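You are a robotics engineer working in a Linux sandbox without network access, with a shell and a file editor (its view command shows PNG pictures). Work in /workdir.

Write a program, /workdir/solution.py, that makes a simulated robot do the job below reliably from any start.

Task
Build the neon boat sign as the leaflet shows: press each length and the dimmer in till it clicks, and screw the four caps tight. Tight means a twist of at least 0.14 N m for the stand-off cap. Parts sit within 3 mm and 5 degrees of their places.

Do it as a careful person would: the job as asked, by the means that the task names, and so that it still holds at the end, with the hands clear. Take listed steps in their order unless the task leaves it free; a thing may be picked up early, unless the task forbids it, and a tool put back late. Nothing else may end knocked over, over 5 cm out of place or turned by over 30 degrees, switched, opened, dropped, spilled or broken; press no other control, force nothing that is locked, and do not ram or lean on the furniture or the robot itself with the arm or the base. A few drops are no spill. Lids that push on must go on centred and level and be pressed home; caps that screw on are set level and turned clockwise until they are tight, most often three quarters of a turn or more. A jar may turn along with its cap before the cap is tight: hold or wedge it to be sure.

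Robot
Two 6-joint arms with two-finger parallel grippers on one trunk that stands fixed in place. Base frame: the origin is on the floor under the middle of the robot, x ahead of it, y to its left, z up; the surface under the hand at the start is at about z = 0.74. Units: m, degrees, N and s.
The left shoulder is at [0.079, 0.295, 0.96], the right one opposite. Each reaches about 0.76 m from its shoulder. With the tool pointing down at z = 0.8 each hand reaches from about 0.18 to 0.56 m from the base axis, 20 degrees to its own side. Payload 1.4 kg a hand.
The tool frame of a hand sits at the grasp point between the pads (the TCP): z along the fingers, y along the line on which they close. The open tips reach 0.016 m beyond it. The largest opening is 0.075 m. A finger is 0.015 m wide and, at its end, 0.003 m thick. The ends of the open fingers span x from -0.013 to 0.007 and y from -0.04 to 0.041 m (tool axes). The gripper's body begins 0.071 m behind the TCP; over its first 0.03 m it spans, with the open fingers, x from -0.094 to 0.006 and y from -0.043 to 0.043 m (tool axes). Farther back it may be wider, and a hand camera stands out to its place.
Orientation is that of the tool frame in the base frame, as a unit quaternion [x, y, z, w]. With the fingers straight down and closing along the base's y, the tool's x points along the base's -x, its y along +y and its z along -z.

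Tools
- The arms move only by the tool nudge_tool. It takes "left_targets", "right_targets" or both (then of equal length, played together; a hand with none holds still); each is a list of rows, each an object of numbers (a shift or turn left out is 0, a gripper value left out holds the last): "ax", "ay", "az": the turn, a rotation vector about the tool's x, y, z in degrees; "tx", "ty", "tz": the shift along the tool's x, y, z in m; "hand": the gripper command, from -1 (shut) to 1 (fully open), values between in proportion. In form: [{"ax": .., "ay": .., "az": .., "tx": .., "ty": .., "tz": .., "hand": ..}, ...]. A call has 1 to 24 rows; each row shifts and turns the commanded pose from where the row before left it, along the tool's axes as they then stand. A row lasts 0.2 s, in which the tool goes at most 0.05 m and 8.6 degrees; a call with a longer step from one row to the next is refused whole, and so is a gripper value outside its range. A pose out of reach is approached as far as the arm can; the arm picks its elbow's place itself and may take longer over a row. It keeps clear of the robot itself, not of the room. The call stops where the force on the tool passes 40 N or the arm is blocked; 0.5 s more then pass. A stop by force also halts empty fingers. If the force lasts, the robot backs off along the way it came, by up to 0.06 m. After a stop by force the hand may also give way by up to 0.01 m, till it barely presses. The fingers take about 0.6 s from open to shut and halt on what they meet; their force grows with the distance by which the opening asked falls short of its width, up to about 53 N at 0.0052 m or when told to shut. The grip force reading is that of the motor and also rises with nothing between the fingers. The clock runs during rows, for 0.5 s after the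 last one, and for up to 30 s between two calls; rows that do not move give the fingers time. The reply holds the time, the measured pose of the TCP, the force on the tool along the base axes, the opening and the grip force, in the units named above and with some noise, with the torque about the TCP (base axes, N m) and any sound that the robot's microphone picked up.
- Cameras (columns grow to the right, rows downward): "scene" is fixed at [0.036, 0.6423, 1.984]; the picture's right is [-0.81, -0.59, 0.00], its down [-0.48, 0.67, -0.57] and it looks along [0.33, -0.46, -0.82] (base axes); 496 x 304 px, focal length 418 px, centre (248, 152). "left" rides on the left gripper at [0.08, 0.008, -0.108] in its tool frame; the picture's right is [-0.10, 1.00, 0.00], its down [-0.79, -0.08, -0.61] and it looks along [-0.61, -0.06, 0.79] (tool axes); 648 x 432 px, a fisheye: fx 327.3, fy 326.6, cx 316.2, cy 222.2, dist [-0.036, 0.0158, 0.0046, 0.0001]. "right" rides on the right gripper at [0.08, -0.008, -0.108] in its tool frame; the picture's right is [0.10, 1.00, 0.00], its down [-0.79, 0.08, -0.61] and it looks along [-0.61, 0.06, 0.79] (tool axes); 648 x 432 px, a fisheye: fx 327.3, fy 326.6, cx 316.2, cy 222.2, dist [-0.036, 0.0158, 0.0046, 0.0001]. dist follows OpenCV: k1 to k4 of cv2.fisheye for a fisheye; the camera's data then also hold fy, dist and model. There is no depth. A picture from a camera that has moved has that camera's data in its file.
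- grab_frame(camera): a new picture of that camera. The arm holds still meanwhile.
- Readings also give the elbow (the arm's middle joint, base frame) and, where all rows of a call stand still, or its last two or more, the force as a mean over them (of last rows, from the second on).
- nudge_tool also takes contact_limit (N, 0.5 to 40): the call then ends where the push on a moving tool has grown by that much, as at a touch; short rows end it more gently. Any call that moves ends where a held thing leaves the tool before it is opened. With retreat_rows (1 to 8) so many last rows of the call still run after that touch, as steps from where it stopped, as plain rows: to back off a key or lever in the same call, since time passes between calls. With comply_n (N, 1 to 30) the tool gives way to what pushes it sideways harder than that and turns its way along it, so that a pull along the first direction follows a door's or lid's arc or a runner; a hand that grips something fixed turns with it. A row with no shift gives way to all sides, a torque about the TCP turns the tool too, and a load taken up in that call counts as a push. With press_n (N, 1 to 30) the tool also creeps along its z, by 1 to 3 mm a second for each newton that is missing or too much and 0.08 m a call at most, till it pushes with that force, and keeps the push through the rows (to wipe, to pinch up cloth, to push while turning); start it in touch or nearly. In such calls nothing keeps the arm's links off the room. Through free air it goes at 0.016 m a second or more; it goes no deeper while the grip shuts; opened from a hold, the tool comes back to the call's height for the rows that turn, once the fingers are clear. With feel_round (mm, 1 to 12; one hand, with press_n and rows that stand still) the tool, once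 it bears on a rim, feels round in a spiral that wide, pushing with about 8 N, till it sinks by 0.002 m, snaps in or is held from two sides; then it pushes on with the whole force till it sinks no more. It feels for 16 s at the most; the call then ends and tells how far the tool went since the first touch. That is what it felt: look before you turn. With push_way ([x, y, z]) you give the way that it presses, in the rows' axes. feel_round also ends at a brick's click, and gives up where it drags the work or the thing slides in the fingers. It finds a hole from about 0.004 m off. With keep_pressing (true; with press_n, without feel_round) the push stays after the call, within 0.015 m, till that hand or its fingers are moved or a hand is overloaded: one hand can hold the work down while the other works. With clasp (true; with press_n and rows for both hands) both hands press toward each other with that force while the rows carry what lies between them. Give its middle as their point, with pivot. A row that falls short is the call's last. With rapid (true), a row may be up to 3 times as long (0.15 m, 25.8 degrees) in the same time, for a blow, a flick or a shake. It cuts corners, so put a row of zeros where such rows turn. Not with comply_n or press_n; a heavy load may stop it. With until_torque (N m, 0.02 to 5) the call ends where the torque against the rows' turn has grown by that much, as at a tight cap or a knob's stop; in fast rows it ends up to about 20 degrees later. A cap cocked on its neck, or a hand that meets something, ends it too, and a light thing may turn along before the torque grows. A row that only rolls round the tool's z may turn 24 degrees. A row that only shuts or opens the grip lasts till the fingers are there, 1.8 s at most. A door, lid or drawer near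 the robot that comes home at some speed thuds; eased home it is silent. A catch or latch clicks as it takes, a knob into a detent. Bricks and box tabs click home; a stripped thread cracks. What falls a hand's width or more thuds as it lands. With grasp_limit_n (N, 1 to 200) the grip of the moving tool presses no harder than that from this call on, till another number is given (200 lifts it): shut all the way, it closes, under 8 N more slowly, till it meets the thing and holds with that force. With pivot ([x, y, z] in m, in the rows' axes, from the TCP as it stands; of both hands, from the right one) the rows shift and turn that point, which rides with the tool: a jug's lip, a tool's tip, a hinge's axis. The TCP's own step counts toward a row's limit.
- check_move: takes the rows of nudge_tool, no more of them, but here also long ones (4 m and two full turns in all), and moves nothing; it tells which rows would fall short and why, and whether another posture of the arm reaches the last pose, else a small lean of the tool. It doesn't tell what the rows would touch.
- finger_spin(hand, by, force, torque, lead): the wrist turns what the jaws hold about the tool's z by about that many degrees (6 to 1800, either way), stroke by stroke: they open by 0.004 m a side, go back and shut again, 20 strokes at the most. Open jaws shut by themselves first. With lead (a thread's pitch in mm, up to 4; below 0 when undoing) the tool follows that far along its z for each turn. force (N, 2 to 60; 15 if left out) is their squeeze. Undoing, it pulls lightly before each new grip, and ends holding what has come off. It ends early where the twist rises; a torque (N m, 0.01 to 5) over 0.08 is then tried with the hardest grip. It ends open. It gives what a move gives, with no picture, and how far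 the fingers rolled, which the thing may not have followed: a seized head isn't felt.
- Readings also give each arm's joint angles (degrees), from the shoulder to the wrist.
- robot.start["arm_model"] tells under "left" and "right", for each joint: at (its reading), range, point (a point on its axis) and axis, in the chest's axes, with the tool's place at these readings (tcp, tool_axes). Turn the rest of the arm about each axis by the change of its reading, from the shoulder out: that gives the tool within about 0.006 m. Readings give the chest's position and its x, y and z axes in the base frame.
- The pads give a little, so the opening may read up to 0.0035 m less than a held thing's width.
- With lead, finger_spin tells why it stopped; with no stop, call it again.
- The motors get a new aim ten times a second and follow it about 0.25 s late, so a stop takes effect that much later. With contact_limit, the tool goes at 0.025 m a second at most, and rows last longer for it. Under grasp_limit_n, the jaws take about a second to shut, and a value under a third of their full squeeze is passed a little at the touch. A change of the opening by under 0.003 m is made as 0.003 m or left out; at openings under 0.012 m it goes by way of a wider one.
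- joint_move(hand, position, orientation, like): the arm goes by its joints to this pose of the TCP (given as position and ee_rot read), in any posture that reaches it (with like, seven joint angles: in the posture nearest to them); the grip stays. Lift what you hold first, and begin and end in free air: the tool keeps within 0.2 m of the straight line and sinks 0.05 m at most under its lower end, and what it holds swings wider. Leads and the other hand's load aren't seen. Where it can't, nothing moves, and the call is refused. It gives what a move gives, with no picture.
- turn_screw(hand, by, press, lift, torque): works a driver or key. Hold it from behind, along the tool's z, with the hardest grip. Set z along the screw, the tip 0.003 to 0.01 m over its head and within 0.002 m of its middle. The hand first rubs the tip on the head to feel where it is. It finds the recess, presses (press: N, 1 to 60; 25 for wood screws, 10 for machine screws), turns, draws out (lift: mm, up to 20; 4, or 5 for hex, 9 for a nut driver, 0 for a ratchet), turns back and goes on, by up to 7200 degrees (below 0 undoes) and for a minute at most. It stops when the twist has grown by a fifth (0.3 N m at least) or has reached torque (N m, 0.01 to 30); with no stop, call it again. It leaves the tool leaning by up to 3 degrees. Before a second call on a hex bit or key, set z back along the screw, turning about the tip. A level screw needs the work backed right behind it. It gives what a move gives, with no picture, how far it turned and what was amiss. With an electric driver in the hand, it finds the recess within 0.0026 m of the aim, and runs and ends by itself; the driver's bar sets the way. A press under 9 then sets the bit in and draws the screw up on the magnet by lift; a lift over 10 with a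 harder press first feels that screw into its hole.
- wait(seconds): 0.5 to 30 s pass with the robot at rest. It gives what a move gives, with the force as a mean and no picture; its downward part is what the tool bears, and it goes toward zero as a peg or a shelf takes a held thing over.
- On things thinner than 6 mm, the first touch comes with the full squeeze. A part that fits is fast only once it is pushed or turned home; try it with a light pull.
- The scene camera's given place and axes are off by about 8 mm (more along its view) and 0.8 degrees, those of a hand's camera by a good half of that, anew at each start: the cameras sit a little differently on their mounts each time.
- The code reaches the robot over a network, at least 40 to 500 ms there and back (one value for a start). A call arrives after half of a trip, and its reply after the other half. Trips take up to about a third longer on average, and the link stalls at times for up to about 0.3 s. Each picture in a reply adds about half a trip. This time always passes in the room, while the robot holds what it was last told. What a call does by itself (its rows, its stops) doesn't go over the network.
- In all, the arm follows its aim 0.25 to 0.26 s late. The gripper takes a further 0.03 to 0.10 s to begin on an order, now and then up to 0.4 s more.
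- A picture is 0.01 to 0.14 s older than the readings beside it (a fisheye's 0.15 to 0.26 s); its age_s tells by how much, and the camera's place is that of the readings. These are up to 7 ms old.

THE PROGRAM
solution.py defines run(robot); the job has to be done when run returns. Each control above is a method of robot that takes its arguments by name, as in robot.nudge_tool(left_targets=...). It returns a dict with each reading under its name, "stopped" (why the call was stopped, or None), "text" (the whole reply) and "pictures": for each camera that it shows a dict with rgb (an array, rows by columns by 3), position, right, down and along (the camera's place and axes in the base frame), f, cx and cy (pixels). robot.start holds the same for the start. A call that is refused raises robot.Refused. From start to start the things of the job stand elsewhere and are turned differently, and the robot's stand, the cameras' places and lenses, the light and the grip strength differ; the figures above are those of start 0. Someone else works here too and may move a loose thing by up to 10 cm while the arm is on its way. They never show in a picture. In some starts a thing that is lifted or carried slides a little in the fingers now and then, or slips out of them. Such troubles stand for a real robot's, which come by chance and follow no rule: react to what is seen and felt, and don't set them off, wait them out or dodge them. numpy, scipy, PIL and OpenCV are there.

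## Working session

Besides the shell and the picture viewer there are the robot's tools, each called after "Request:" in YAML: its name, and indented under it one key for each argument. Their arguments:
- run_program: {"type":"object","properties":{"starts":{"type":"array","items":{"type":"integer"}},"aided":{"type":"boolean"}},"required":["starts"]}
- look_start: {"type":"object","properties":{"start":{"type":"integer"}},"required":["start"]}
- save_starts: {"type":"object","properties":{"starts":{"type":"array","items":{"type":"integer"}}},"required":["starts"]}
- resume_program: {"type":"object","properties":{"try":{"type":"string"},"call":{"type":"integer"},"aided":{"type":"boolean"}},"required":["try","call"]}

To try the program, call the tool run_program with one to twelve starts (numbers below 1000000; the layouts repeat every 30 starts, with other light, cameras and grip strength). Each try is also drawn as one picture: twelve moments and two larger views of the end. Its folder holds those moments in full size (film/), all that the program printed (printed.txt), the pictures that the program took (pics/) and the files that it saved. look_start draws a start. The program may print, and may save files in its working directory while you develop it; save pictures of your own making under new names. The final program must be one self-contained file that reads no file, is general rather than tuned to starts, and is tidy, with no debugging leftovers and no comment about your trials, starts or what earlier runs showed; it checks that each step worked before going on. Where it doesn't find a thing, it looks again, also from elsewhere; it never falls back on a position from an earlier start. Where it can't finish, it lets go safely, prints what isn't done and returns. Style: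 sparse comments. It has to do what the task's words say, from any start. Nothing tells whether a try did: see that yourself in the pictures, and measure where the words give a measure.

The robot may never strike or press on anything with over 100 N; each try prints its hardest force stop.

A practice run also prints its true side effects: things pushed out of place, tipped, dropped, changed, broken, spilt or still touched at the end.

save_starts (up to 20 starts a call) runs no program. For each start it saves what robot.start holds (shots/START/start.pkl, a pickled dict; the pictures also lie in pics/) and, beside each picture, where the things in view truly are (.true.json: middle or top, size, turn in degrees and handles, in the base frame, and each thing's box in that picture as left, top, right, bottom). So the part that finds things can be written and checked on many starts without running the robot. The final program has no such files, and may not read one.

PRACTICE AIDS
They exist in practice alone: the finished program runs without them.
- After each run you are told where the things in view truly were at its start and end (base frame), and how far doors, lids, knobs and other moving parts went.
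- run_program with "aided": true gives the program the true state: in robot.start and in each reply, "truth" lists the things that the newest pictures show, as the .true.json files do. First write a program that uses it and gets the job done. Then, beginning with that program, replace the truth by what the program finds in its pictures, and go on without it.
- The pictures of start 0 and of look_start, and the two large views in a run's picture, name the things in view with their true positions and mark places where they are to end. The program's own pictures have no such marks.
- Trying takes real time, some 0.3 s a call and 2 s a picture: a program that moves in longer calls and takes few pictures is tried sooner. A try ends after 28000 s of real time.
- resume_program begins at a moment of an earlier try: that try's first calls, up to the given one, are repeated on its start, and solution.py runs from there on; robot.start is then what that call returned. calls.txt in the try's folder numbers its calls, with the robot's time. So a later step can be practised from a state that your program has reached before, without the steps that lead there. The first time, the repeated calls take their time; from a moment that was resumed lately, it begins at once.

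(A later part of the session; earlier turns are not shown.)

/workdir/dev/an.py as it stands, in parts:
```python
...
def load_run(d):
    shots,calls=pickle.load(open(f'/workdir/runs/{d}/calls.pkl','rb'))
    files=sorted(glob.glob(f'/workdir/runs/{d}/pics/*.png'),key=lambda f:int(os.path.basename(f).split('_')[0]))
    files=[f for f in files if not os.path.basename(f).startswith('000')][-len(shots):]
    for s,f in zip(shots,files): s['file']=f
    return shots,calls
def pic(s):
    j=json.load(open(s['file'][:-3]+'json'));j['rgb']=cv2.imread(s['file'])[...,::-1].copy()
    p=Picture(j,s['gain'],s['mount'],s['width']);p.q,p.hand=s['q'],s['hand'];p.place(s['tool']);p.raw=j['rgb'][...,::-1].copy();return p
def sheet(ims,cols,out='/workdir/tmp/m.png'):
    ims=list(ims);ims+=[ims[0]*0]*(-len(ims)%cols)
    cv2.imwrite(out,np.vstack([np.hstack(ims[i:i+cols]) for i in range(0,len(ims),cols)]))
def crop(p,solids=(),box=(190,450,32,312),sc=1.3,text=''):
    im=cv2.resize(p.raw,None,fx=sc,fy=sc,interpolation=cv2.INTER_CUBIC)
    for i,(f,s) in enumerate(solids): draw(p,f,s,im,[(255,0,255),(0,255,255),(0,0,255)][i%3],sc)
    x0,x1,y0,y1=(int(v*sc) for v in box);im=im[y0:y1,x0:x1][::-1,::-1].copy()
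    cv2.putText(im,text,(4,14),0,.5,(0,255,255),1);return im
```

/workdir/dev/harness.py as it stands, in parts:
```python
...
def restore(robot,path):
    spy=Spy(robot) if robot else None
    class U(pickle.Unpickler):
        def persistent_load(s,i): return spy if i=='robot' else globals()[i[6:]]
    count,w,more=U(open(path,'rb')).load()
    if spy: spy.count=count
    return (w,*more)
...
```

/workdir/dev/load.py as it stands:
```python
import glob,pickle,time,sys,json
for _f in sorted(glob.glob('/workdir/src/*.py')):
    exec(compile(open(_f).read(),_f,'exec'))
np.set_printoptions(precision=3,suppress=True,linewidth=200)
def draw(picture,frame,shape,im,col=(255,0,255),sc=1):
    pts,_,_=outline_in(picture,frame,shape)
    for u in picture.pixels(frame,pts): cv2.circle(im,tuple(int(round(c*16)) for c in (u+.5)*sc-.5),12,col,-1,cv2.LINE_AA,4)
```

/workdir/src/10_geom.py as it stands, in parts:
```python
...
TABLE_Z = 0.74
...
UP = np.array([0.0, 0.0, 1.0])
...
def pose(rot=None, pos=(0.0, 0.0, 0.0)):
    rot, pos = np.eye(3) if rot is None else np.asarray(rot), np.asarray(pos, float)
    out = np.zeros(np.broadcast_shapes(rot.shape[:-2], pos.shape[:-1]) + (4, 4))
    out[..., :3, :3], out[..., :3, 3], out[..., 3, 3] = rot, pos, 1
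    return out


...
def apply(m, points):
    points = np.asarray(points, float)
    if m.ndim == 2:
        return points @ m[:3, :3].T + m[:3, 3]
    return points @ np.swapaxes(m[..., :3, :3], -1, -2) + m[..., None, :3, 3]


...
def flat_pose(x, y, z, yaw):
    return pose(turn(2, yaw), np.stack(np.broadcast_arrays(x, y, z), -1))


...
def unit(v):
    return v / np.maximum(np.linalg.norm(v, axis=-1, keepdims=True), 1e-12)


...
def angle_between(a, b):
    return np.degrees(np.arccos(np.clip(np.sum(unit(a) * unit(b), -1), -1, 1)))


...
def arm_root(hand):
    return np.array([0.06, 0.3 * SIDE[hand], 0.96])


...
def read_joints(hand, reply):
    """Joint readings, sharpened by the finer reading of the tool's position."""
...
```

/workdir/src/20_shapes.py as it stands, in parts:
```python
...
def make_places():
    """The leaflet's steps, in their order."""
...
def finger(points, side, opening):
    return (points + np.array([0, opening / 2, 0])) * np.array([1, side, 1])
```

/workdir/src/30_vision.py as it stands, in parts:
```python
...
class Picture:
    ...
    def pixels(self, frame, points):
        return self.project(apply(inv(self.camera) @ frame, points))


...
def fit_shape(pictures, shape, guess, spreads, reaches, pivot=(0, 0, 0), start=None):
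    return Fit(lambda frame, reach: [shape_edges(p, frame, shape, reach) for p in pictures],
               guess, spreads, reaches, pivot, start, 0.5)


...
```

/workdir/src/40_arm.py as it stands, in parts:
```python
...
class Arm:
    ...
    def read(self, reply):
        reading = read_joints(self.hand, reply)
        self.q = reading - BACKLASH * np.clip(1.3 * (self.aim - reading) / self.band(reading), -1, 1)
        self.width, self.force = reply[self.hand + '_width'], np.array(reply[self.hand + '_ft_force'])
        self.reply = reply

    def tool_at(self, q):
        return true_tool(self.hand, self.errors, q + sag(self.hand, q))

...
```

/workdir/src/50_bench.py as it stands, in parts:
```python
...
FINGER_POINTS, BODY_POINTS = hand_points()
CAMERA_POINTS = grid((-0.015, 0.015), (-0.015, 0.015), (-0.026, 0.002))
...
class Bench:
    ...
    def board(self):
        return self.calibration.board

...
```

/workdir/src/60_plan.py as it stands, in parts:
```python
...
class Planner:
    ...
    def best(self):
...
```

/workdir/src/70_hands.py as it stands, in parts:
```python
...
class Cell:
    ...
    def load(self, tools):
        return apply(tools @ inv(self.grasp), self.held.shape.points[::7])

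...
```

```bash
cd /workdir; grep -v checkpoint runs/029_start19/log.txt | sed -n 4,50p | cut -c1-190; cat tmp/v2.py
```

```text
THINGS [('pennant', [0.408, 0.327]), ('jib', [0.58, 0.392]), ('dimmer', [0.6, 0.284]), ('mainsail', [0.497, 0.084]), ('long gleam', [0.54, 0.239]), ('short gleam', [0.332, 0.343]), ('mast', 
  search 24 [0.5 0. ] [] [([0.744, -0.476, 0.746], -139.0, 90)]
  search 25 [0.5 0. ] [] [([0.744, -0.476, 0.746], -139.0, 90)]
  search 26 [0.5 0. ] [] [([0.744, -0.476, 0.746], -139.0, 90)]
  search 27 [ 0.46 -0.09] [] [([0.744, -0.476, 0.746], -139.0, 90)]
  search 28 [0.46 0.09] [] [([0.744, -0.476, 0.746], -139.0, 90)]
  search 29 [ 0.64 -0.09] [] [([0.744, -0.476, 0.746], -139.0, 90)]
  search 30 [0.64 0.09] [] [([0.744, -0.476, 0.746], -139.0, 90)]
  search 31 [ 0.28 -0.09] [] [([0.744, -0.476, 0.746], -139.0, 90)]
  search 32 [0.28 0.09] [] [([0.744, -0.476, 0.746], -139.0, 90)]
  search 33 [0.46 0.27] [] [([0.744, -0.476, 0.746], -139.0, 90)]
  search 34 [ 0.46 -0.27] [] [([0.744, -0.476, 0.746], -139.0, 90)]
  search 35 [0.64 0.27] [] [([0.744, -0.476, 0.746], -139.0, 90)]
  search 36 [ 0.64 -0.27] [('horizon', array([ 0.73, -0.48,  0.74]))] [([0.744, -0.476, 0.746], -139.0, 90)]
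  FOOT 37 eye [ 164.84 -108.07  114.71] [47.9, 21.9] False
  crease 0.16
  spot 37 horizon 66 0.93 sd 1.9 [ 0.27  6.01 -1.77  0.   -0.08 -0.07]
MOVE horizon right cost 10.7 carry [ 0.3  -0.02] from [ 0.73 -0.48  0.74] to [ 0.11 -0.02] hold [40.61 -4.53 19.32] tilt 51 t 183.2 call 89
  ways [34.3, 7.4, 32.3]
  spot 38 horizon 71 1.00 sd 4.1 [ 3.02 -0.56  0.57 -0.    0.05 -0.26]
  close 45 0.68 [-2.18  5.33  3.76 -0.02  0.19 -0.14] open 0.03 z 4.3
  grip miss [-0.9   0.76 -1.22  2.72  0.6   1.32]
TROUBLE the fingers have missed the horizon 
MOVE horizon right cost 11.7 carry [ 0.3  -0.02] from [ 0.73 -0.49  0.74] to [ 0.11 -0.02] hold [24.61 -4.53 19.32] tilt 51 t 199.4 call 100
  ways [34.6, 27.3, 43.0]
  spot 40 horizon 64 0.90 sd 3.8 [ 1.55  0.76 -2.12 -0.   -0.04  2.22]
  ADRIFT [ 0.64 -1.67  2.82 -1.71  0.27  0.16]
  close 0 0.00 [0. 0. 0. 0. 0. 0.] open 0.03 z -2.1
  close 0 0.00 [0. 0. 0. 0. 0. 0.] open 0.03 z -2.1
TROUBLE the horizon has moved 
MOVE horizon right cost 12.3 carry [ 0.3  -0.02] from [ 0.73 -0.49  0.74] to [ 0.11 -0.02] hold [52.61 -4.53 19.32] tilt 51 t 210.1 call 109
  ways [284.0, 284.0, 284.0]
  spot 43 horizon 0 0.00 sd 28.3 [0. 0. 0. 0. 0. 0.]
TROUBLE the horizon does not lie where it was seen 
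  search 44 [ 0.73 -0.49] [('horizon', array([ 0.73, -0.49,  0.74]))] [([0.746, -0.479, 0.746], -137.0, 90)]
  FOOT 45 eye [ 160.64 -113.65  110.66] [44.6, 13.5] False
  crease 0.15
  spot 45 horizon 69 0.97 sd 1.9 [ 0.01 -0.06 -2.22  0.   -0.09  0.06]
MOVE horizon right cost 14.5 carry [ 0.3  -0.02] from [ 0.73 -0.49  0.74] to [ 0.11 -0.02] hold [52.61 -4.53 19.32] tilt 51 t 220.5 call 115
  ways [33.7, 5.3, 32.0]
  spot 46 horizon 71 1.00 sd 4.5 [ 6.05 -1.86 -1.48  0.   -0.   -0.21]
  close 37 0.58 [-3.46  6.19  6.5  -0.01  0.1  -0.54] open 0.03 z 5.0
  grip miss [ 0.58  0.3  -0.52  3.6  -0.37  1.47]
TROUBLE the fingers have missed the horizon 
MOVE horizon right cost 14.5 carry [ 0.3  -0.02] from [ 0.73 -0.49  0.74] to [ 0.11 -0.02] hold [17.94 -4.92 18.8 ] tilt 50 t 236.3 call 125
  ways [62.9, 43.4, 42.9]
  spot 48 horizon 62 0.87 sd 4.2 [  -9.26    8.19   -3.81    0.05   -0.02 -177.91]
exec(open('/workdir/dev/an.py').read())
ims=[]
for a in sys.argv[1:]:
    d,ns=a.split(':');shots,_=load_run(d)
    for n in ns.split(','):
        im=cv2.resize(cv2.imread(shots[int(n)]['file']),None,fx=.62,fy=.62,interpolation=cv2.INTER_AREA)[::-1,::-1].copy();cv2.putText(im,d[4:]+' '+n,(4,14),0,.5,(0,255,255),1);ims.append(im)
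sheet(ims,3)
```

```bash
cd /workdir; python3 tmp/v2.py 029_start19:37,38,39,41,42,43 029_start22:25,26,27 029_start26:27,28,29; grep -v checkpoint runs/029_start22/log.txt | sed -n 5,16p | cut -c1-170;  grep -v checkpoint runs/029_start26/log.txt | sed -n 5,16p | cut -c1-170
```

```text
  FOOT 21 eye [ 160.53 -134.66   77.23] [29.2, 3.4] False
  crease 0.17
  spot 21 pennant 33 1.00 sd 4.4 [ 0.88 -2.37  0.   -0.    0.01  0.73]
MOVE pennant left cost 24.9 draw None from [0.74 0.15 0.74] to [-0.03  0.11] hold [ 6.72 -8.17 26.42] tilt 55 t 97.5 call 50
  ways [21.9, 1.6, 11.8]
  spot 22 pennant 33 1.00 sd 4.2 [ 0.76 -2.08 -1.5   0.   -0.02  0.01]
  ADRIFT [ 0.03  1.17 -3.55  1.03 -0.    0.06]
  close 0 0.00 [0. 0. 0. 0. 0. 0.] open 0 z -1.5
  close 33 1.00 [-1.36  0.63 -1.52 -0.   -0.04  0.12] open 0 z -3.0
  touch miss [-2.94  0.91 -0.02 -0.16  1.18  0.52] F [-3.3 -0.5  5.6]
  draw miss [-3.61 -1.04 11.61  0.24  1.2  -0.03] F [10.4 -2.9 -3.7]
  ways [25.3, 3.3, 9.9]
  FOOT 24 eye [ 83.87 136.25  73.17] [2.7, 19.8] False
  crease 0.43
  spot 24 long gleam 51 1.00 sd 1.5 [ 1.76  2.05 -0.18  0.    0.01 -0.44]
MOVE long gleam left cost 22.6 draw None from [0.72 0.26 0.74] to [ 0.11 -0.05] hold [-1.27  7.23 27.59] tilt 47 t 115.3 call 55
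  ways [9.3, 1.0, 5.7]
  spot 25 long gleam 48 1.00 sd 1.6 [-1.57  0.91 -0.69  0.    0.    0.19]
  close 48 1.00 [ 0.68 -0.52  0.38  0.02  0.    0.14] open 0 z -0.3
  touch miss [-4.8  -0.81  1.88 -0.01  1.6   1.43] F [-4.3 -1.   3.6]
  draw miss [-4.46  0.02  5.38 -0.03  1.24  0.01] F [12.9 -0.4 -3.4]
  ways [12.9, 1.5, 3.9]
  spot 27 long gleam 48 1.00 sd 1.8 [  0.59 -12.08  -0.21   0.     0.01   0.25]
  FOOT 28 eye [ 91.75 137.38  73.62] [1.5, 20.3] False
```

View /workdir/tmp/m.png

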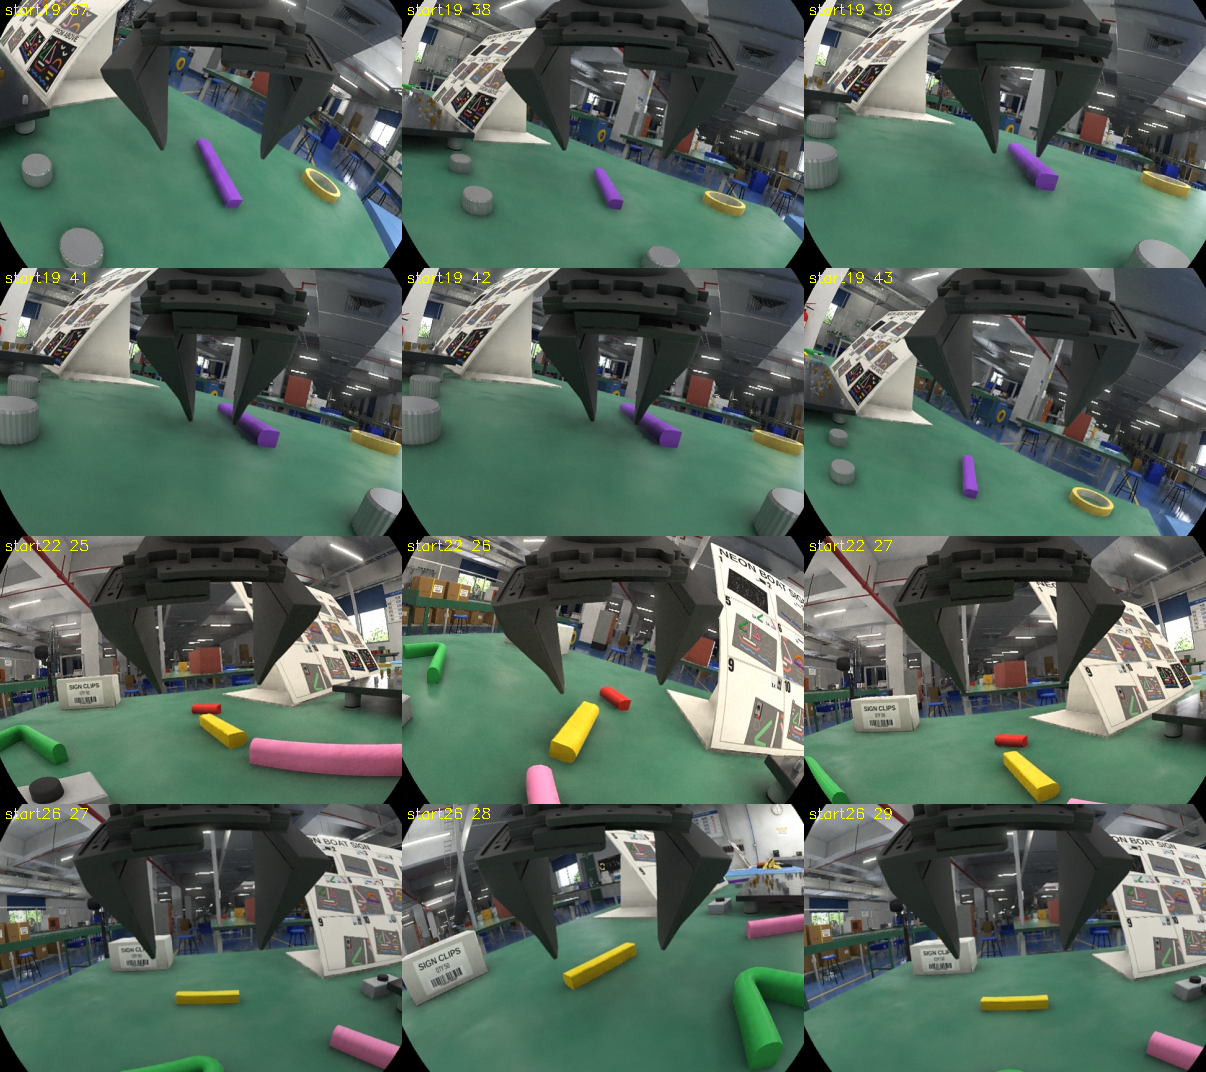

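```bash
cd /workdir; cat > tmp/f1.py <<'EOF'
exec(open('/workdir/dev/an.py').read())
shapes={p.shape.name:p.shape for p in make_places()}
def tr(s,name):
    t=s['truth'];t=t['things'] if isinstance(t,dict) else t
    return [x for x in t if name in x['name']]
def go(run,name,nums):
    shots,calls=load_run(run)
    job,=restore(None,'/workdir/runs/%s/ck_survey.pkl'%run)
    t=tr(shots[8],'backboard') or tr(shots[7],'backboard');off=job.bench.board[:2,3]-t[0]['centre'][:2]
    print(run,name,'model-true at board',off*1000)
    for n in nums:
        s=shots[n];p=pic(s);t=tr(s,name)
        if not t: continue
        t=t[0];best=None
        for half in (0,180):
            for dz in (-.008,0,.008):
                g=flat_pose(*(t['centre'][:2]+off),TABLE_Z+dz,t['yaw']+half)
                f=fit_shape([p],shapes[name].on_side,g,(.02,.02,.02,2,2,5),(30,22,16,10,6,4,3,3))
                if best is None or f.misfit<best.misfit: best=f
        e=best.pose[:3,3]-np.r_[t['centre'][:2]+off,TABLE_Z];r=unit(np.r_[(best.pose[:3,3]-arm_root(s['hand']))[:2],0])
        print(n,'q',s['q'].round(0),'cam h %.0f'%(1000*(p.camera[2,3]-TABLE_Z)),'share %.2f'%best.share,'err rad %.1f tan %.1f z %.1f'%(1000*e@r,1000*e@np.cross(UP,r),1000*e[2]),'sd',np.sqrt(np.diag(best.covariance))[:3].round(4)*1000,'tilt %.1f'%angle_between(best.pose[:3,2],UP),'swell %.1f'%best.swell)
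go('029_start19','horizon',[36,37,38,39,40,41,43,45,46,47])
go('029_start17','deck',range(24,36))
go('029_start22','pennant',range(21,30))
EOF
python3 tmp/f1.py; grep -v checkpoint runs/029_start17/log.txt | sed -n 5,26p | cut -c1-170
```

```text
029_start19 horizon model-true at board [-10.71  -5.41]
36 q [  2.  46. -20.  36.   1.   3.] cam h 176 share 0.00 err rad 0.0 tan 0.0 z -8.0 sd [20. 20. 20.] tilt 0.0 swell 0.0
37 q [-15.  64. -38.  21.   2. -34.] cam h 115 share 0.00 err rad 0.0 tan 0.0 z -8.0 sd [20. 20. 20.] tilt 0.0 swell 0.0
38 q [-27.  55. -19.   7.  31. -42.] cam h 90 share 0.00 err rad 0.0 tan 0.0 z -8.0 sd [20. 20. 20.] tilt 0.0 swell 0.0
39 q [-22.  73. -45.  14.  28. -38.] cam h 47 share 0.00 err rad 0.0 tan 0.0 z -8.0 sd [20. 20. 20.] tilt 0.0 swell 0.0
40 q [-26.  56. -21.   7.  30. -41.] cam h 86 share 0.00 err rad 0.0 tan 0.0 z -8.0 sd [20. 20. 20.] tilt 0.0 swell 0.0
41 q [-21.  77. -55.  19.  29. -39.] cam h 52 share 0.00 err rad 0.0 tan 0.0 z -8.0 sd [20. 20. 20.] tilt 0.0 swell 0.0
43 q [-31.  56. -22.  11.  34. -46.] cam h 92 share 0.00 err rad 0.0 tan 0.0 z -8.0 sd [20. 20. 20.] tilt 0.0 swell 0.0
45 q [-15.  68. -45.  24.   2. -35.] cam h 111 share 0.00 err rad 0.0 tan 0.0 z -8.0 sd [20. 20. 20.] tilt 0.0 swell 0.0
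46 q [-29.  57. -23.  11.  34. -46.] cam h 86 share 0.00 err rad 0.0 tan 0.0 z -8.0 sd [20. 20. 20.] tilt 0.0 swell 0.0
47 q [-23.  74. -47.  17.  31. -41.] cam h 45 share 0.00 err rad 0.0 tan 0.0 z -8.0 sd [20. 20. 20.] tilt 0.0 swell 0.0
029_start17 deck model-true at board [ 0.8  -3.28]
  FOOT 24 eye [   3.63 -161.06   79.86] [41.4, 27.0] False
  crease 0.06
  spot 24 deck line 61 0.91 sd 0.7 [-0.79  1.29 -0.4  -0.04  0.    0.17]
MOVE deck line left cost 19.4 carry [0.37 0.5 ] from [0.71 0.18 0.74] to [-0.06 -0.04] hold [-18.29  -6.46  20.08] tilt 47 t 104.5 call 55
  ways [33.3, 12.5, 32.3]
  spot 25 deck line 66 0.99 sd 1.5 [ 2.39 -1.54  0.29 -0.03  0.08  0.19]
  close 47 0.67 [-0.45  2.56 -1.16 -0.06 -0.01  1.31] open 0.065 z -0.9
  grip miss [-0.64  0.91 -1.42  3.46 -0.09  1.71]
TROUBLE the fingers have missed the deck line 
MOVE deck line left cost 20.6 carry [0.37 0.5 ] from [0.71 0.18 0.74] to [-0.06 -0.04] hold [-28.29  -6.46  20.08] tilt 47 t 125.6 call 67
  ways [35.9, 14.7, 34.9]
  spot 27 deck line 65 0.97 sd 1.6 [ 2.5   7.16  0.11 -0.03  0.07 -5.82]
TROUBLE the deck line has moved 
MOVE deck line left cost 21.6 carry [0.32 0.05] from [0.72 0.18 0.74] to [-0.06 -0.04] hold [-12.29  -6.46  20.08] tilt 47 t 128.2 call 69
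  ways [32.0, 16.0, 33.1]
  spot 28 deck line 65 0.97 sd 1.7 [ 0.11  0.08 -0.03 -0.03  0.06 -0.38]
  close 50 0.75 [-0.68  2.92 -0.82 -0.06  0.02  1.74] open 0.065 z -0.9
  grip miss [ 1.7  -2.7  -0.06  2.42 -0.71  1.04]
TROUBLE the fingers have missed the deck line 
MOVE deck line left cost 21.0 carry [0.32 0.05] from [0.72 0.18 0.74] to [-0.06 -0.04] hold [ 9.39 -6.16 20.46] tilt 44 t 146.3 call 81
  ways [58.9, 21.8, 32.3]
  spot 30 deck line 63 0.94 sd 2.5 [ 3.35  7.65 -0.24 -0.03  0.09 -5.17]Traceback (most recent call last):
  File "/workdir/tmp/f1.py", line 23, in <module>
    go('029_start17','deck',range(24,36))
    ~~^^^^^^^^^^^^^^^^^^^^^^^^^^^^^^^^^^^
  File "/workdir/tmp/f1.py", line 18, in go
    f=fit_shape([p],shapes[name].on_side,g,(.02,.02,.02,2,2,5),(30,22,16,10,6,4,3,3))
                    ~~~~~~^^^^^^
KeyError: 'deck'
```

```bash
cd /workdir; sed -i 's/p\.raw=j/p.bgr=j/; s/cv2.resize(p\.raw/cv2.resize(p.bgr/' dev/an.py; sed -i "s/'deck',range/'deck line',range/" tmp/f1.py; python3 tmp/f1.py; grep -h "grip miss" runs/026_start*/log.txt | python3 -c "
import sys,numpy as np
a=np.array([l.split('[')[1].split(']')[0].split() for l in sys.stdin],float);print(len(a),np.percentile(abs(a),[50,90,99],axis=0).round(1))"
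```

```text
029_start19 horizon model-true at board [-10.71  -5.41]
36 q [  2.  46. -20.  36.   1.   3.] cam h 176 share 1.00 err rad -6.5 tan -0.5 z 1.5 sd [0.8 3.7 1.9] tilt 0.9 swell -1.2
37 q [-15.  64. -38.  21.   2. -34.] cam h 115 share 0.94 err rad -1.5 tan -3.8 z -2.1 sd [3.7 2.9 2.8] tilt 0.1 swell -0.2
38 q [-27.  55. -19.   7.  31. -42.] cam h 90 share 1.00 err rad -3.1 tan -5.4 z 0.1 sd [7.3 2.5 2.8] tilt 0.2 swell -0.3
39 q [-22.  73. -45.  14.  28. -38.] cam h 47 share 0.80 err rad 28.9 tan 6.8 z -0.2 sd [5.8 2.7 1.5] tilt 1.1 swell -0.5
40 q [-26.  56. -21.   7.  30. -41.] cam h 86 share 0.92 err rad -3.6 tan -3.0 z -3.7 sd [6.9 3.  2.8] tilt 0.3 swell -0.3
41 q [-21.  77. -55.  19.  29. -39.] cam h 52 share 0.53 err rad 20.5 tan -6.4 z 25.8 sd [4.8 2.5 0.9] tilt 1.9 swell -0.3
43 q [-31.  56. -22.  11.  34. -46.] cam h 92 share 0.00 err rad 0.0 tan 0.0 z -8.0 sd [20. 20. 20.] tilt 0.0 swell 0.0
45 q [-15.  68. -45.  24.   2. -35.] cam h 111 share 0.97 err rad -0.2 tan -3.0 z -2.4 sd [3.5 2.8 2.6] tilt 0.2 swell -0.3
46 q [-29.  57. -23.  11.  34. -46.] cam h 86 share 1.00 err rad -1.4 tan -4.1 z -3.1 sd [8.1 2.6 2.9] tilt 0.3 swell -0.2
47 q [-23.  74. -47.  17.  31. -41.] cam h 45 share 0.69 err rad 27.5 tan 3.9 z 0.8 sd [6.7 2.6 1.4] tilt 0.9 swell -0.4
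029_start17 deck line model-true at board [ 0.8  -3.28]
24 q [ -9.  76. -57.  37. -10.  15.] cam h 80 share 0.91 err rad 0.2 tan 0.7 z -0.5 sd [0.4 0.8 0.3] tilt 1.7 swell -1.0
25 q [-13.  54. -17.  10.  16. -22.] cam h 93 share 1.00 err rad 0.3 tan -1.0 z -0.9 sd [1.  3.  1.4] tilt 1.5 swell -0.8
26 q [-10.  77. -54.  22.  14. -20.] cam h 56 share 0.90 err rad 3.8 tan -1.9 z -2.3 sd [0.2 1.5 0.6] tilt 3.4 swell -1.2
27 q [-12.  54. -17.  10.  16. -22.] cam h 93 share 0.96 err rad -0.5 tan -0.6 z -1.1 sd [1.3 3.4 1.6] tilt 1.3 swell -0.8
28 q [-13.  54. -17.   9.  12. -18.] cam h 94 share 0.97 err rad 0.6 tan -0.8 z -1.6 sd [1.3 3.4 1.6] tilt 1.6 swell -0.9
29 q [-10.  79. -58.  23.  10. -16.] cam h 59 share 0.91 err rad 9.8 tan -4.0 z -3.4 sd [0.3 2.  0.8] tilt 2.9 swell -1.0
30 q [-15.  54. -18.  15.  11. -19.] cam h 94 share 0.94 err rad 2.0 tan -0.2 z -2.5 sd [3.  4.8 2.3] tilt 1.4 swell -0.8
31 q [-15.  53. -19.  14.   8. -16.] cam h 106 share 0.91 err rad 1.8 tan -0.7 z -1.7 sd [2.6 4.2 2.4] tilt 1.0 swell -0.5
32 q [-12.  80. -61.  29.   7. -14.] cam h 57 share 0.87 err rad 2.4 tan -0.5 z -1.5 sd [1.  2.5 1. ] tilt 1.4 swell -0.6
33 q [-14.  54. -17.  14.   8. -15.] cam h 93 share 0.99 err rad 9.5 tan -1.1 z 16.1 sd [6.7 4.5 2.6] tilt 1.6 swell -0.3
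34 q [-14.  63. -44.  41.   6.  12.] cam h 144 share 1.00 err rad -0.8 tan -1.1 z 0.0 sd [3.6 3.9 3.3] tilt 0.1 swell -0.2
35 q [-12.  74. -48.  21.   1.   0.] cam h 58 share 0.89 err rad 0.9 tan -1.1 z -2.0 sd [2.7 3.2 1.4] tilt 0.9 swell -0.6
029_start22 pennant model-true at board [1.98 0.33]
21 q [-14.  70. -44.  24.   6. -35.] cam h 77 share 1.00 err rad -2.7 tan 0.2 z -0.3 sd [5.1 4.4 2.3] tilt 0.2 swell -0.0
22 q [-13.  54. -12.  -4.   1.  -1.] cam h 74 share 1.00 err rad -3.8 tan 0.2 z -2.1 sd [2.4 4.5 1.6] tilt 0.1 swell 0.0
23 q [-13.  80. -58.  15.   1.  -1.] cam h 47 share 0.97 err rad -15.3 tan 1.3 z -20.4 sd [0.9 1.8 0.9] tilt 1.1 swell -0.2
24 q [-13.  80. -58.  15.   1.  -1.] cam h 47 share 1.00 err rad -2.7 tan 1.0 z -3.5 sd [1.  2.1 0.7] tilt 0.3 swell -0.1
25 q [-13.  52.  -4.  -6.   1.  -1.] cam h 61 share 0.97 err rad -2.6 tan 0.7 z -2.6 sd [2.8 5.6 1.4] tilt 0.2 swell 0.0
26 q [-13.  70. -42.  24.   6. -35.] cam h 77 share 1.00 err rad -2.3 tan -0.6 z -1.1 sd [4.7 4.5 2.2] tilt 0.1 swell -0.0
27 q [-13.  54. -13.  -3.   1.  -1.] cam h 79 share 1.00 err rad -2.5 tan 0.1 z -2.4 sd [2.5 4.6 1.7] tilt 0.2 swell 0.1
28 q [-13.  84. -63.  17.   0.  -0.] cam h 39 share 0.30 err rad 3.0 tan 8.2 z 18.3 sd [ 5.4 14.4  2. ] tilt 0.4 swell -0.0
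29 q [-13.  84. -63.  17.   0.  -0.] cam h 39 share 0.00 err rad 0.0 tan 0.0 z -8.0 sd [20. 20. 20.] tilt 0.0 swell 0.0
298 [[0.6 0.5 0.8 0.4 0.3 0.2]
 [1.6 1.4 1.7 1.4 1.  0.6]
 [6.8 6.2 5.  2.6 2.3 0.9]]
```

```bash
cd /workdir; cat > tmp/f2.py <<'EOF'
exec(open('/workdir/dev/an.py').read())
def show(run,n,before=2,after=3):
    shots,calls=load_run(run);s=shots[n];h=s['hand'];print(run,'pic',n,'call',s['call'])
    for c,name,k,r in calls:
        if s['call']-before<=c<=s['call']+after:
            rows=k.get(h+'_targets',[])
            print(' ',c,name,len(rows),'t %.1f'%r['time_s'],'q',read_joints(h,r),'pos',np.array(r[h+'_position'])*1000,'F',r[h+'_ft_force'],r['stopped'] or '')
    print('  age',json.load(open(s['file'][:-3]+'json')).get('age_s'))
show('029_start22',23);show('029_start22',28);show('029_start19',41,2,2);show('029_start19',43,3,1);show('029_start17',33,3,1)
EOF
python3 tmp/f2.py
```

```text
029_start22 pic 23 call 54Traceback (most recent call last):
  File "/workdir/tmp/f2.py", line 9, in <module>
    show('029_start22',23);show('029_start22',28);show('029_start19',41,2,2);show('029_start19',43,3,1);show('029_start17',33,3,1)
    ~~~~^^^^^^^^^^^^^^^^^^
  File "/workdir/tmp/f2.py", line 7, in show
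    print(' ',c,name,len(rows),'t %.1f'%r['time_s'],'q',read_joints(h,r),'pos',np.array(r[h+'_position'])*1000,'F',r[h+'_ft_force'],r['stopped'] or '')
                                        ~^^^^^^^^^^
KeyError: 'time_s'
```

```bash
cd /workdir; python3 - <<'EOF'
s=open('/workdir/tmp/f2.py').read()
s=s.replace("            rows=k.get","            if 'time_s' not in r: print(' ',c,name,list(r),r['text'][:200]);continue\n            rows=k.get")
open('/workdir/tmp/f2.py','w').write(s)
EOF
python3 tmp/f2.py | cut -c1-230
```

```text
029_start22 pic 23 call 54
  52 grab_frame ['stopped', 'text', 'taken'] taken
  53 nudge_tool 6 t 104.1 q [-12.45  80.45 -57.85  14.77   0.61  -0.7 ] pos [737.9 151.6 784.1] F [3.3, -0.5, 2.0] 
  54 grab_frame ['stopped', 'text', 'taken'] taken
  55 grab_frame ['stopped', 'text', 'taken'] taken
  56 joint_move 0 t 105.9 q [-12.44  80.38 -57.22  14.49   0.59  -0.7 ] pos [736.6 151.9 781.3] F [3.6, -1.3, 1.6] 
  57 nudge_tool 4 t 107.5 q [-12.42  82.28 -55.6   12.71   0.49  -0.2 ] pos [729.5 153.8 752.5] F [-0.5, 0.0, 3.7] 
  age 0.198
029_start22 pic 28 call 69
  67 grab_frame ['stopped', 'text', 'taken'] taken
  68 nudge_tool 7 t 128.2 q [-12.45  83.7  -62.69  16.61   0.29  -0.4 ] pos [739.9 150.4 775.5] F [5.4, -2.6, 1.1] 
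  69 grab_frame ['stopped', 'text', 'taken'] taken
  70 grab_frame ['stopped', 'text', 'taken'] taken
  71 joint_move 0 t 129.9 q [-12.43  83.68 -62.07  16.55   0.29  -0.4 ] pos [737.9 151.1 771.6] F [5.7, -2.2, 2.0] 
  72 nudge_tool 2 t 131.6 q [-12.56  83.36 -61.49  16.24   0.41  -0.5 ] pos [737.4 149.9 771.9] F [7.3, -2.0, -1.7] 
  age 0.181
029_start19 pic 41 call 104
  102 grab_frame ['stopped', 'text', 'taken'] taken
  103 nudge_tool 8 t 204.4 q [-20.96  77.21 -54.61  18.78  29.3  -38.8 ] pos [ 714.2 -489.2  800.2] F [-15.4, 7.1, 3.1] 
  104 grab_frame ['stopped', 'text', 'taken'] taken
  105 grab_frame ['stopped', 'text', 'taken'] taken
  106 joint_move 0 t 205.7 q [-20.93  79.11 -56.97  19.73  29.1  -38.8 ] pos [ 714.7 -489.6  792.2] F [-13.6, 5.0, 1.9] 
  age 0.245
029_start19 pic 43 call 111
  108 nudge_tool 5 t 208.5 q [-20.93  77.62 -56.46  21.14  29.5  -38.9 ] pos [ 712.8 -487.8  802.3] F [-4.9, 2.1, -2.2] 
  109 nudge_tool 5 t 210.1 q [-20.78  73.81 -55.13  23.65  28.99 -38.81] pos [ 710.2 -486.3  829.7] F [-0.8, 0.1, -3.5] 
  110 nudge_tool 6 t 212.9 q [-30.53  55.46 -21.7   10.61  34.6  -46.4 ] pos [ 626.1 -554.7  841.6] F [9.9, -5.8, -1.6] 
  111 grab_frame ['stopped', 'text', 'taken'] taken
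  112 nudge_tool 14 t 216.9 q [-15.22  66.18 -50.12  36.79  -3.61  28.9 ] pos [ 669.4 -454.7  840.8] F [-14.0, 3.4, -0.7] 
  age 0.241
029_start17 pic 33 call 97
  94 nudge_tool 4 t 166.4 q [-12.37  83.27 -65.08  27.54   4.91 -15.9 ] pos [716.3 158.4 769.5] F [2.2, -0.7, -2.9] 
  95 nudge_tool 5 t 168.1 q [-12.27  78.4  -64.06  30.97   3.81 -15.89] pos [714.5 156.6 809.6] F [0.0, -0.1, -3.2] 
  96 nudge_tool 6 t 170.9 q [-14.51  53.86 -17.29  13.89   8.   -15.4 ] pos [630.3 164.4 805.5] F [0.5, 0.7, -3.4] 
  97 grab_frame ['stopped', 'text', 'taken'] taken
  98 joint_move 0 t 172.5 q [-14.51  53.7  -17.69  13.71   8.   -15.4 ] pos [633.4 163.6 810. ] F [1.6, 0.0, -3.1] 
  age 0.182
```

```bash
cd /workdir; cat > tmp/f3.py <<'EOF'
exec(open('/workdir/dev/an.py').read())
def show(run,n,after=7):
    shots,calls=load_run(run);s=shots[n];h=s['hand'];print(run,'pic',n,'call',s['call'])
    job,=restore(None,'/workdir/runs/%s/ck_survey.pkl'%run);arm=job.arms[h]
    for c,name,k,r in calls:
        if s['call']-1<=c<=s['call']+after and 'time_s' in r:
            q=read_joints(h,r);T=arm.tool_at(q);w=r[h+'_width']
            lows=[(apply(T,finger(FINGER_POINTS,sd,w))[:,2].min()-TABLE_Z)*1000 for sd in (1,-1)]
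            print(' ',c,name[:5],len(k.get(h+'_targets',[])),'q',q.round(1),'tcp',(T[:3,3]*1000).round(1),'w %.0f'%(w*1000),'tips',np.round(lows,1),'cam %.0f'%(1000*(apply(T@arm.mount,CAMERA_POINTS)[:,2].min()-TABLE_Z)),'F',r[h+'_ft_force'],r['stopped'] or '')
show('029_start17',26);show('029_start19',39,6);show('029_start19',47,6)
EOF
python3 tmp/f3.py | cut -c1-200; python3 tmp/v2.py 029_start17:26,29,35
```

```text
029_start17 pic 26 call 59
  58 nudge 6 q [-10.   76.7 -53.6  21.5  14.2 -20.3] tcp [719.7 206.4 784.4] w 65 tips [24.9 32.9] cam 39 F [-7.3, 1.2, 2.9] 
  60 nudge 5 q [-10.1  78.9 -53.4  21.1  12.9 -22. ] tcp [712.6 202.3 757.8] w 65 tips [-2.6  6.7] cam 18 F [-7.0, 1.6, 5.6] 
  61 nudge 3 q [-10.   79.2 -53.9  21.4  12.8 -22.1] tcp [713.1 202.3 757.9] w 65 tips [-2.6  6.9] cam 18 F [-12.3, 2.1, 5.3] 
  62 nudge 3 q [-10.   79.1 -53.8  21.3  12.8 -22.2] tcp [713.3 202.9 758.3] w 65 tips [-2.3  7.3] cam 18 F [-10.6, 2.0, 3.3] 
  63 nudge 4 q [-10.   79.1 -53.9  20.6  11.3 -22.4] tcp [715.4 198.  760. ] w 65 tips [-1.3  9.9] cam 19 F [-5.8, 0.9, 2.8] 
  64 nudge 1 q [ -9.9  79.2 -54.2  19.1  11.3 -22.7] tcp [721.7 197.2 765. ] w 0 tips [9.3 9.8] cam 20 F [-7.9, 0.8, 2.5] 
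  65 nudge 2 q [-10.   79.  -53.9  19.   11.5 -22.6] tcp [721.5 197.  766. ] w 8 tips [ 9.5 11.5] cam 21 F [0.4, -0.2, -0.9] 
  66 nudge 5 q [ -9.9  79.9 -56.9  22.1  12.  -22.6] tcp [721.  199.5 768.7] w 8 tips [12.2 14. ] cam 25 F [-6.8, 0.9, -0.5] 
029_start19 pic 39 call 93
  92 nudge 6 q [-21.7  73.1 -45.1  14.2  28.3 -38. ] tcp [ 690.7 -495.4  772.3] w 30 tips [14. 20.] cam 28 F [-13.6, 6.0, 1.6] 
  94 nudge 7 q [-23.1  75.3 -46.3   8.6  28.4 -37.5] tcp [ 701.  -515.7  769.1] w 30 tips [10.5 18.1] cam 16 F [-6.6, 3.8, 2.7] 
  95 nudge 5 q [-22.   75.4 -46.4   9.4  25.6 -38.2] tcp [ 701.6 -511.2  765.4] w 30 tips [ 6.2 14.5] cam 17 F [0.8, -0.9, 1.1] 
  96 nudge 3 q [-21.9  75.3 -46.1   9.7  25.4 -38. ] tcp [ 700.  -510.7  763.9] w 30 tips [ 4.7 12.8] cam 17 F [-4.0, 1.3, 0.3] 
  97 nudge 1 q [-21.9  75.4 -46.3   9.8  25.3 -37.9] tcp [ 700.2 -510.3  763.8] w 0 tips [8.3 9. ] cam 17 F [-0.8, 0.4, 1.7] 
  98 nudge 2 q [-22.1  75.3 -46.4   9.9  25.5 -38. ] tcp [ 699.8 -512.8  764.9] w 8 tips [ 8.5 11.1] cam 18 F [8.0, -3.1, -1.0] 
  99 nudge 5 q [-22.1  74.8 -46.6  11.7  26.1 -38. ] tcp [ 696.7 -509.5  767.6] w 8 tips [11.2 13.6] cam 22 F [-6.2, 2.9, -1.6] 
029_start19 pic 47 call 119
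  118 nudge 6 q [-23.5  74.  -47.   16.6  30.9 -41.4] tcp [ 684.2 -507.7  770.9] w 30 tips [12.6 18.5] cam 26 F [-14.6, 6.4, 3.0] 
  120 nudge 8 q [-24.7  76.2 -49.2  10.8  30.9 -40.1] tcp [ 698.8 -529.7  774.7] w 30 tips [16.1 24. ] cam 20 F [-5.0, 1.9, 1.6] 
  121 nudge 6 q [-23.3  76.1 -48.9  13.8  26.5 -41.6] tcp [ 692.6 -522.7  763.7] w 30 tips [ 4.3 12.6] cam 20 F [-4.1, 0.6, 2.1] 
  122 nudge 1 q [-23.2  76.2 -49.   14.2  26.3 -41.6] tcp [ 692.2 -521.8  763.2] w 0 tips [7.5 8.2] cam 21 F [-4.6, 0.9, 2.8] 
  123 nudge 2 q [-23.3  75.8 -48.7  14.   26.5 -41.5] tcp [ 692.1 -523.1  765.5] w 8 tips [ 8.8 11.5] cam 22 F [-10.9, 4.9, -0.5] 
  124 nudge 5 q [-23.3  75.3 -51.   16.7  26.9 -41.5] tcp [ 694.3 -523.   780.5] w 8 tips [23.8 26.5] cam 36 F [-7.9, 3.2, 0.2] 
  125 nudge 5 q [-23.2  69.9 -47.5  17.   26.  -41.4] tcp [ 693.7 -523.6  816.4] w 8 tips [59.8 62.8] cam 71 F [3.8, -1.9, -2.4] 
```

View /workdir/tmp/m.png

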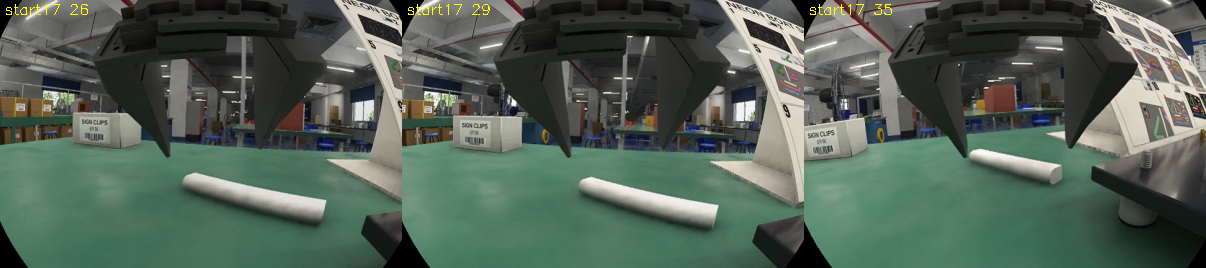

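```bash
cd /workdir; sed -n '/^def make_places/,$p' src/20_shapes.py | cut -c1-200; grep -v checkpoint runs/029_start13/log.txt | sed -n '/MOVE pennant.* seat/,/does not click/p' | cut -c1-200; grep -v checkpoint runs/029_start4/log.txt | sed -n '/MOVE pennant.* seat/,/does not click/p' | tail -22 | cut -c1-200
```

```text
def make_places():
    """The leaflet's steps, in their order."""
    u, a = np.linspace(-58, 58, 117), np.linspace(0, np.pi, 90)
    wave = make_length('wave', 'blue', np.c_[u, 4.9 * np.sin(u * np.pi / 29)], (0, 180))
    hull = make_length('hull', 'red', filleted([(-82, 15), (-56, -15), (56, -15), (82, 15)], 18))
    jib = make_length('jib', 'green', filleted([(28, 44), (-34, -44), (28, -44)], 9))
    mainsail = make_length('mainsail', 'pink', filleted([(-32, 49), (38, -49), (-32, -49)], 9))
    sun = make_length('sun', 'orange', np.c_[40 * np.cos(a), 40 * np.sin(a) - 20])
    gull = make_length('gull', 'white', filleted([(-24, 7.5), (0, -8), (24, 7.5)], 9))
    cap = make_cap()
    return [Place(wave, -70, -108, [(-29, 0), (29, 0)]), Place(wave, 70, -108, [(-29, 0), (29, 0)]),
            Place(hull, -60, -59, [(-42, -15), (42, -15)]),
            Place(make_straight('deck line', 'white', 104), -60, -41, [(-34.5, 0), (34.5, 0)]),
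            Place(make_straight('mast', 'white', 140), -60, 48, [(-49, 0), (30.5, 0)], 90),
            Place(make_straight('pennant', 'red', 36), -25, 113, [(0, 0)]),
            Place(jib, -114, 32, [(17.5, 28.5), (6, -44)]),
            Place(mainsail, -2, 37, [(-19.5, 31.5), (-7.5, -49)]),
            Place(make_straight('horizon', 'purple', 112), 108, -22, [(-28, 0), (28, 0)]),
            Place(sun, 108, 16, [(-30, 6.7), (30, 6.7)]),
            Place(make_straight('long gleam', 'yellow', 72), 108, -50, [(-24.5, 0), (24.5, 0)]),
            Place(make_straight('short gleam', 'yellow', 40), 108, -78, [(0, 0)]),
            Place(gull, 52, 100.5, [(-14.6, 1), (14.6, 1)]), Place(gull, 112, 74.4, [(-14.6, 1), (14.6, 1)]),
            Place(make_dimmer(), -150, 58, [(0, 0)], 90)] + [Place(cap, x, y, [(0, 0)]) for x, y in STUDS]


# ---------------------------------------------------------------- the hand (tool frame)

MOUNT = {'left': pose(Rotation.from_matrix([[-0.0972, -0.7871, -0.6091], [0.9953, -0.0768, -0.0596],
                                            [0.0002, -0.6121, 0.7908]]).as_matrix(), (0.0798, 0.0079, -0.1073)),
         'right': pose(Rotation.from_matrix([[0.0978, -0.787, -0.6091], [0.9952, 0.0773, 0.06],
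                                             [-0.0002, -0.6121, 0.7908]]).as_matrix(), (0.0799, -0.0079, -0.1073))}
FINGER_CORNERS = np.array([
    [(5.94, 0, 16), (6.41, 2.37, 16), (6.41, 7.23, -11.49), (6.51, 23.21, -50), (-4.49, -0.82, 16), (-46.71, 1.56, -31.18)],
    [(5.25, 0, 16), (6.62, 2.87, 16), (6.34, 7.87, -11.12), (6.62, 23.69, -50), (-4.43, -0.13, 16), (-46.81, 2.18, -31.08)]]) * MM
FINGER_RINGS = np.array([[(6.4, 0, z), (6.4, thick, z), (back, thick, z), (back, 0, z)] for z, thick, back in
                         ((16, 2.7, -4.5), (-11.3, 7.6, -29), (-31, 15.6, -47), (-50, 23.5, -52), (-71, 24, -52))]) * MM
WIDE_OPEN = 0.075


def finger(points, side, opening):
    return (points + np.array([0, opening / 2, 0])) * np.array([1, side, 1])
MOVE pennant right cost 5.1 seat None from [ 0.3  -0.02  0.74] to [-0.03  0.11] hold [19.31 -0.   17.8 ] tilt 47 t 220.4 call 152
  ways [1.4, 25.5, 40.4]
  spot 65 pennant 33 1.00 sd 5.2 [ 2.98  1.    1.05 -0.    0.05 -0.01]
  close 33 1.00 [ 0.41 -1.11  0.01 -0.03  0.09  0.19] open 0.033 z 1.1
  grip miss [-0.36 -0.12 -0.77  0.22  0.87 -0.33]
  hold 67 w 10.4 8 0.89 1.00 doubt 11 2 [ 0.08 -0.3  -0.41 -0.12  0.28  0.19]
  hold 68 w 10.9 9 0.90 0.79 doubt 17 45 [ 0.03 -0.05 -0.43 -0.1   0.4  -0.09]
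  board 68 115 0.68 [-0.36  1.06 -0.74  0.17  0.02 -0.12] sd [0.18 0.12 0.14]
  hold 69 w 11.0 7 0.70 1.00 doubt 56 2 [ 0.09  0.03 -0.66 -0.1   0.12  0.49]
  SLID [ 1.3   0.01 -0.35 -2.27 -0.51 -0.24]
  board 69 72 0.59 [-0.42 -0.29  0.55 -0.06  0.09 -0.04] sd [0.29 0.16 0.18]
  hover miss [-1.37  0.81 -0.62 -1.58 -1.95 -0.38] worst 1.0
  hold 70 w 11.0 8 0.50 0.88 doubt 121 43 [ 0.02  1.13 -0.71  0.03 -0.63 -2.28]
  SLID [ 0.98  0.92 -2.38  1.63 -7.95 -1.74]
  board 70 59 0.56 [ 0.19 -0.24 -0.84 -0.13  0.03 -0.08] sd [0.35 0.2  0.2 ]
  off [1.02 0.78 0.9  2.06 0.43 1.24 2.27 6.1  4.18] F [-6.9 -1.8  3.3] [([0.607, -0.019, 0.784], -89.0, 10)]
    push 23 cost 1.1 slant [0. 0.] F [ 1.8 -0.1  5.2] lead [  0.     9.54   5.57  12.45 -11.54   0.67] moved [-0.29 -2.49 -7.32] w 11.1 []
  #175 nudge_tool: stopped in row 11 (right hand): the arm was blocked; the commanded pose is now the measured one
  PRESSED pennant False short 0.0
  hold 71 w 11.0 11 0.48 0.50 doubt 196 34 [ 0.02 -0.69 -0.15 -0.21 -0.41  1.12]
  board 71 54 0.56 [ 0.75 -1.04 -1.12 -0.51 -0.44  0.04] sd [0.37 0.21 0.17]
  off [ 3.74  3.42  3.58  1.26  0.04  0.65 -5.15 -0.5  -2.83] F [-12.5  -3.6   2.2] [([0.606, -0.021, 0.78], -87.0, 17)]
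  end 259.2
TOP pennant right poke 0.0 [ 3.67 -2.9  31.9 ] cost 2.1 tilt 33 t 259.2 call 180
  board 72 108 0.82 [-0.36  0.56  0.63  0.02 -0.01 -0.1 ] sd [0.19 0.24 0.22]
  touch [ 0.27 -1.42  0.14] F [-4.5 -2.3  3.6]
    push 23 cost 1.1 slant [0.05 0.05] F [-3.2 -0.8  8.6] lead [ 0.22  9.51  5.44 11.04  0.39  0.25] moved [-0.51  0.02 -1.26] w 0.0 []
  #189 nudge_tool: stopped in row 8 (right hand): the arm was blocked (hand on something outside); the commanded pose is now the measured one
  PRESSED pennant False
TROUBLE the pennant does not click 
  board 51 103 0.69 [-0.11 -0.22 -1.71 -0.12 -0.01 -0.03] sd [0.48 0.18 0.25]
  off [-1.52 -1.52 -1.52  2.2   2.56  2.38  7.74  7.86  7.8 ] F [-4.1  2.4  2.3] [([0.614, -0.03, 0.784], -92.0, 10)]
  hold 52 w 11.1 11 1.00 1.00 doubt 4 1 [-0.1  -0.44 -0.02 -0.27 -1.29 -0.48]
  board 52 100 0.67 [ 0.12 -0.17 -0.59  0.02  0.17  0.08] sd [0.46 0.17 0.24]
  hover miss [ 3.15 -2.11  8.14  1.36 -0.61 -1.18] worst 3.7
  hold 53 w 11.1 11 1.00 1.00 doubt 13 1 [ 0.1  -0.39  0.42 -0.19 -2.11 -0.32]
  board 53 98 0.68 [-0.35  0.69  0.19  0.   -0.13  0.07] sd [0.47 0.2  0.23]
  off [ 1.6   1.56  1.58 -2.08 -1.33 -1.71  5.61  7.12  6.37] F [-12.1   3.8   3.9] [([0.61, -0.033, 0.783], -91.0, 9)]
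    push 23 cost 1.3 slant [0.05 0.  ] F [-10.    2.4   4.6] lead [ 0.27  9.89  5.7  12.86 10.26 -0.36] moved [ 1.1   2.04 -2.96] w 11.1 []
  #135 nudge_tool: stopped in row 10 (left hand): the arm was blocked; the commanded pose is now the measured one
  PRESSED pennant False short 0.2
  hold 54 w 11.1 5 0.50 0.64 doubt 85 88 [-0.09  0.13 -0.24 -0.03  0.16 -0.23]
  board 54 85 0.68 [-1.14 -2.45 -2.49 -0.56  0.42  0.18] sd [0.57 0.2  0.26]
  off [-0.7  -0.71 -0.7   1.38  2.12  1.75  1.64  1.6   1.62] F [-13.8   4.6   1.1] [([0.614, -0.031, 0.785], -94.0, 17)]
  end 210.5
TOP pennant right poke 0.0 [ 3.67 -2.9  31.9 ] cost 2.4 tilt 33 t 210.5 call 140
  board 55 113 0.87 [-0.54  0.84  0.53 -0.18  0.02  0.1 ] sd [0.17 0.25 0.22]
  touch [-0.58  0.92  1.8 ] F [-11.8  -4.    3.2]
    push 23 cost 1.1 slant [0.05 0.05] F [-3.4 -1.9  5.9] lead [ 0.23  9.62  5.52 11.53  0.06  0.09] moved [-0.79  1.66 -0.75] w 0.0 []
  #150 nudge_tool: stopped in row 9 (right hand): the arm was blocked (hand on something outside); the commanded pose is now the measured one
  PRESSED pennant False
TROUBLE the pennant does not click 
```

```bash
cd /workdir; cat > tmp/f4.py <<'EOF'
exec(open('/workdir/dev/an.py').read())
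ims=[]
for run,ns in (('029_start4',(27,29,30,31,32)),('029_start4',(77,78,79,80,81)),('029_start13',(56,57,58,59,60))):
    shots,_=load_run(run)
    for n in ns:
        p=pic(shots[n]);c=p.pixels(p.tool,np.array([[0,0,.016]]))[0].astype(int)
        ims.append(crop(p,box=(c[0]-80,c[0]+80,c[1]-70,c[1]+35),sc=1.9,text='%s %d'%(run[9:],n)))
sheet(ims,5)
EOF
python3 tmp/f4.py
```

```text
(no output)
```

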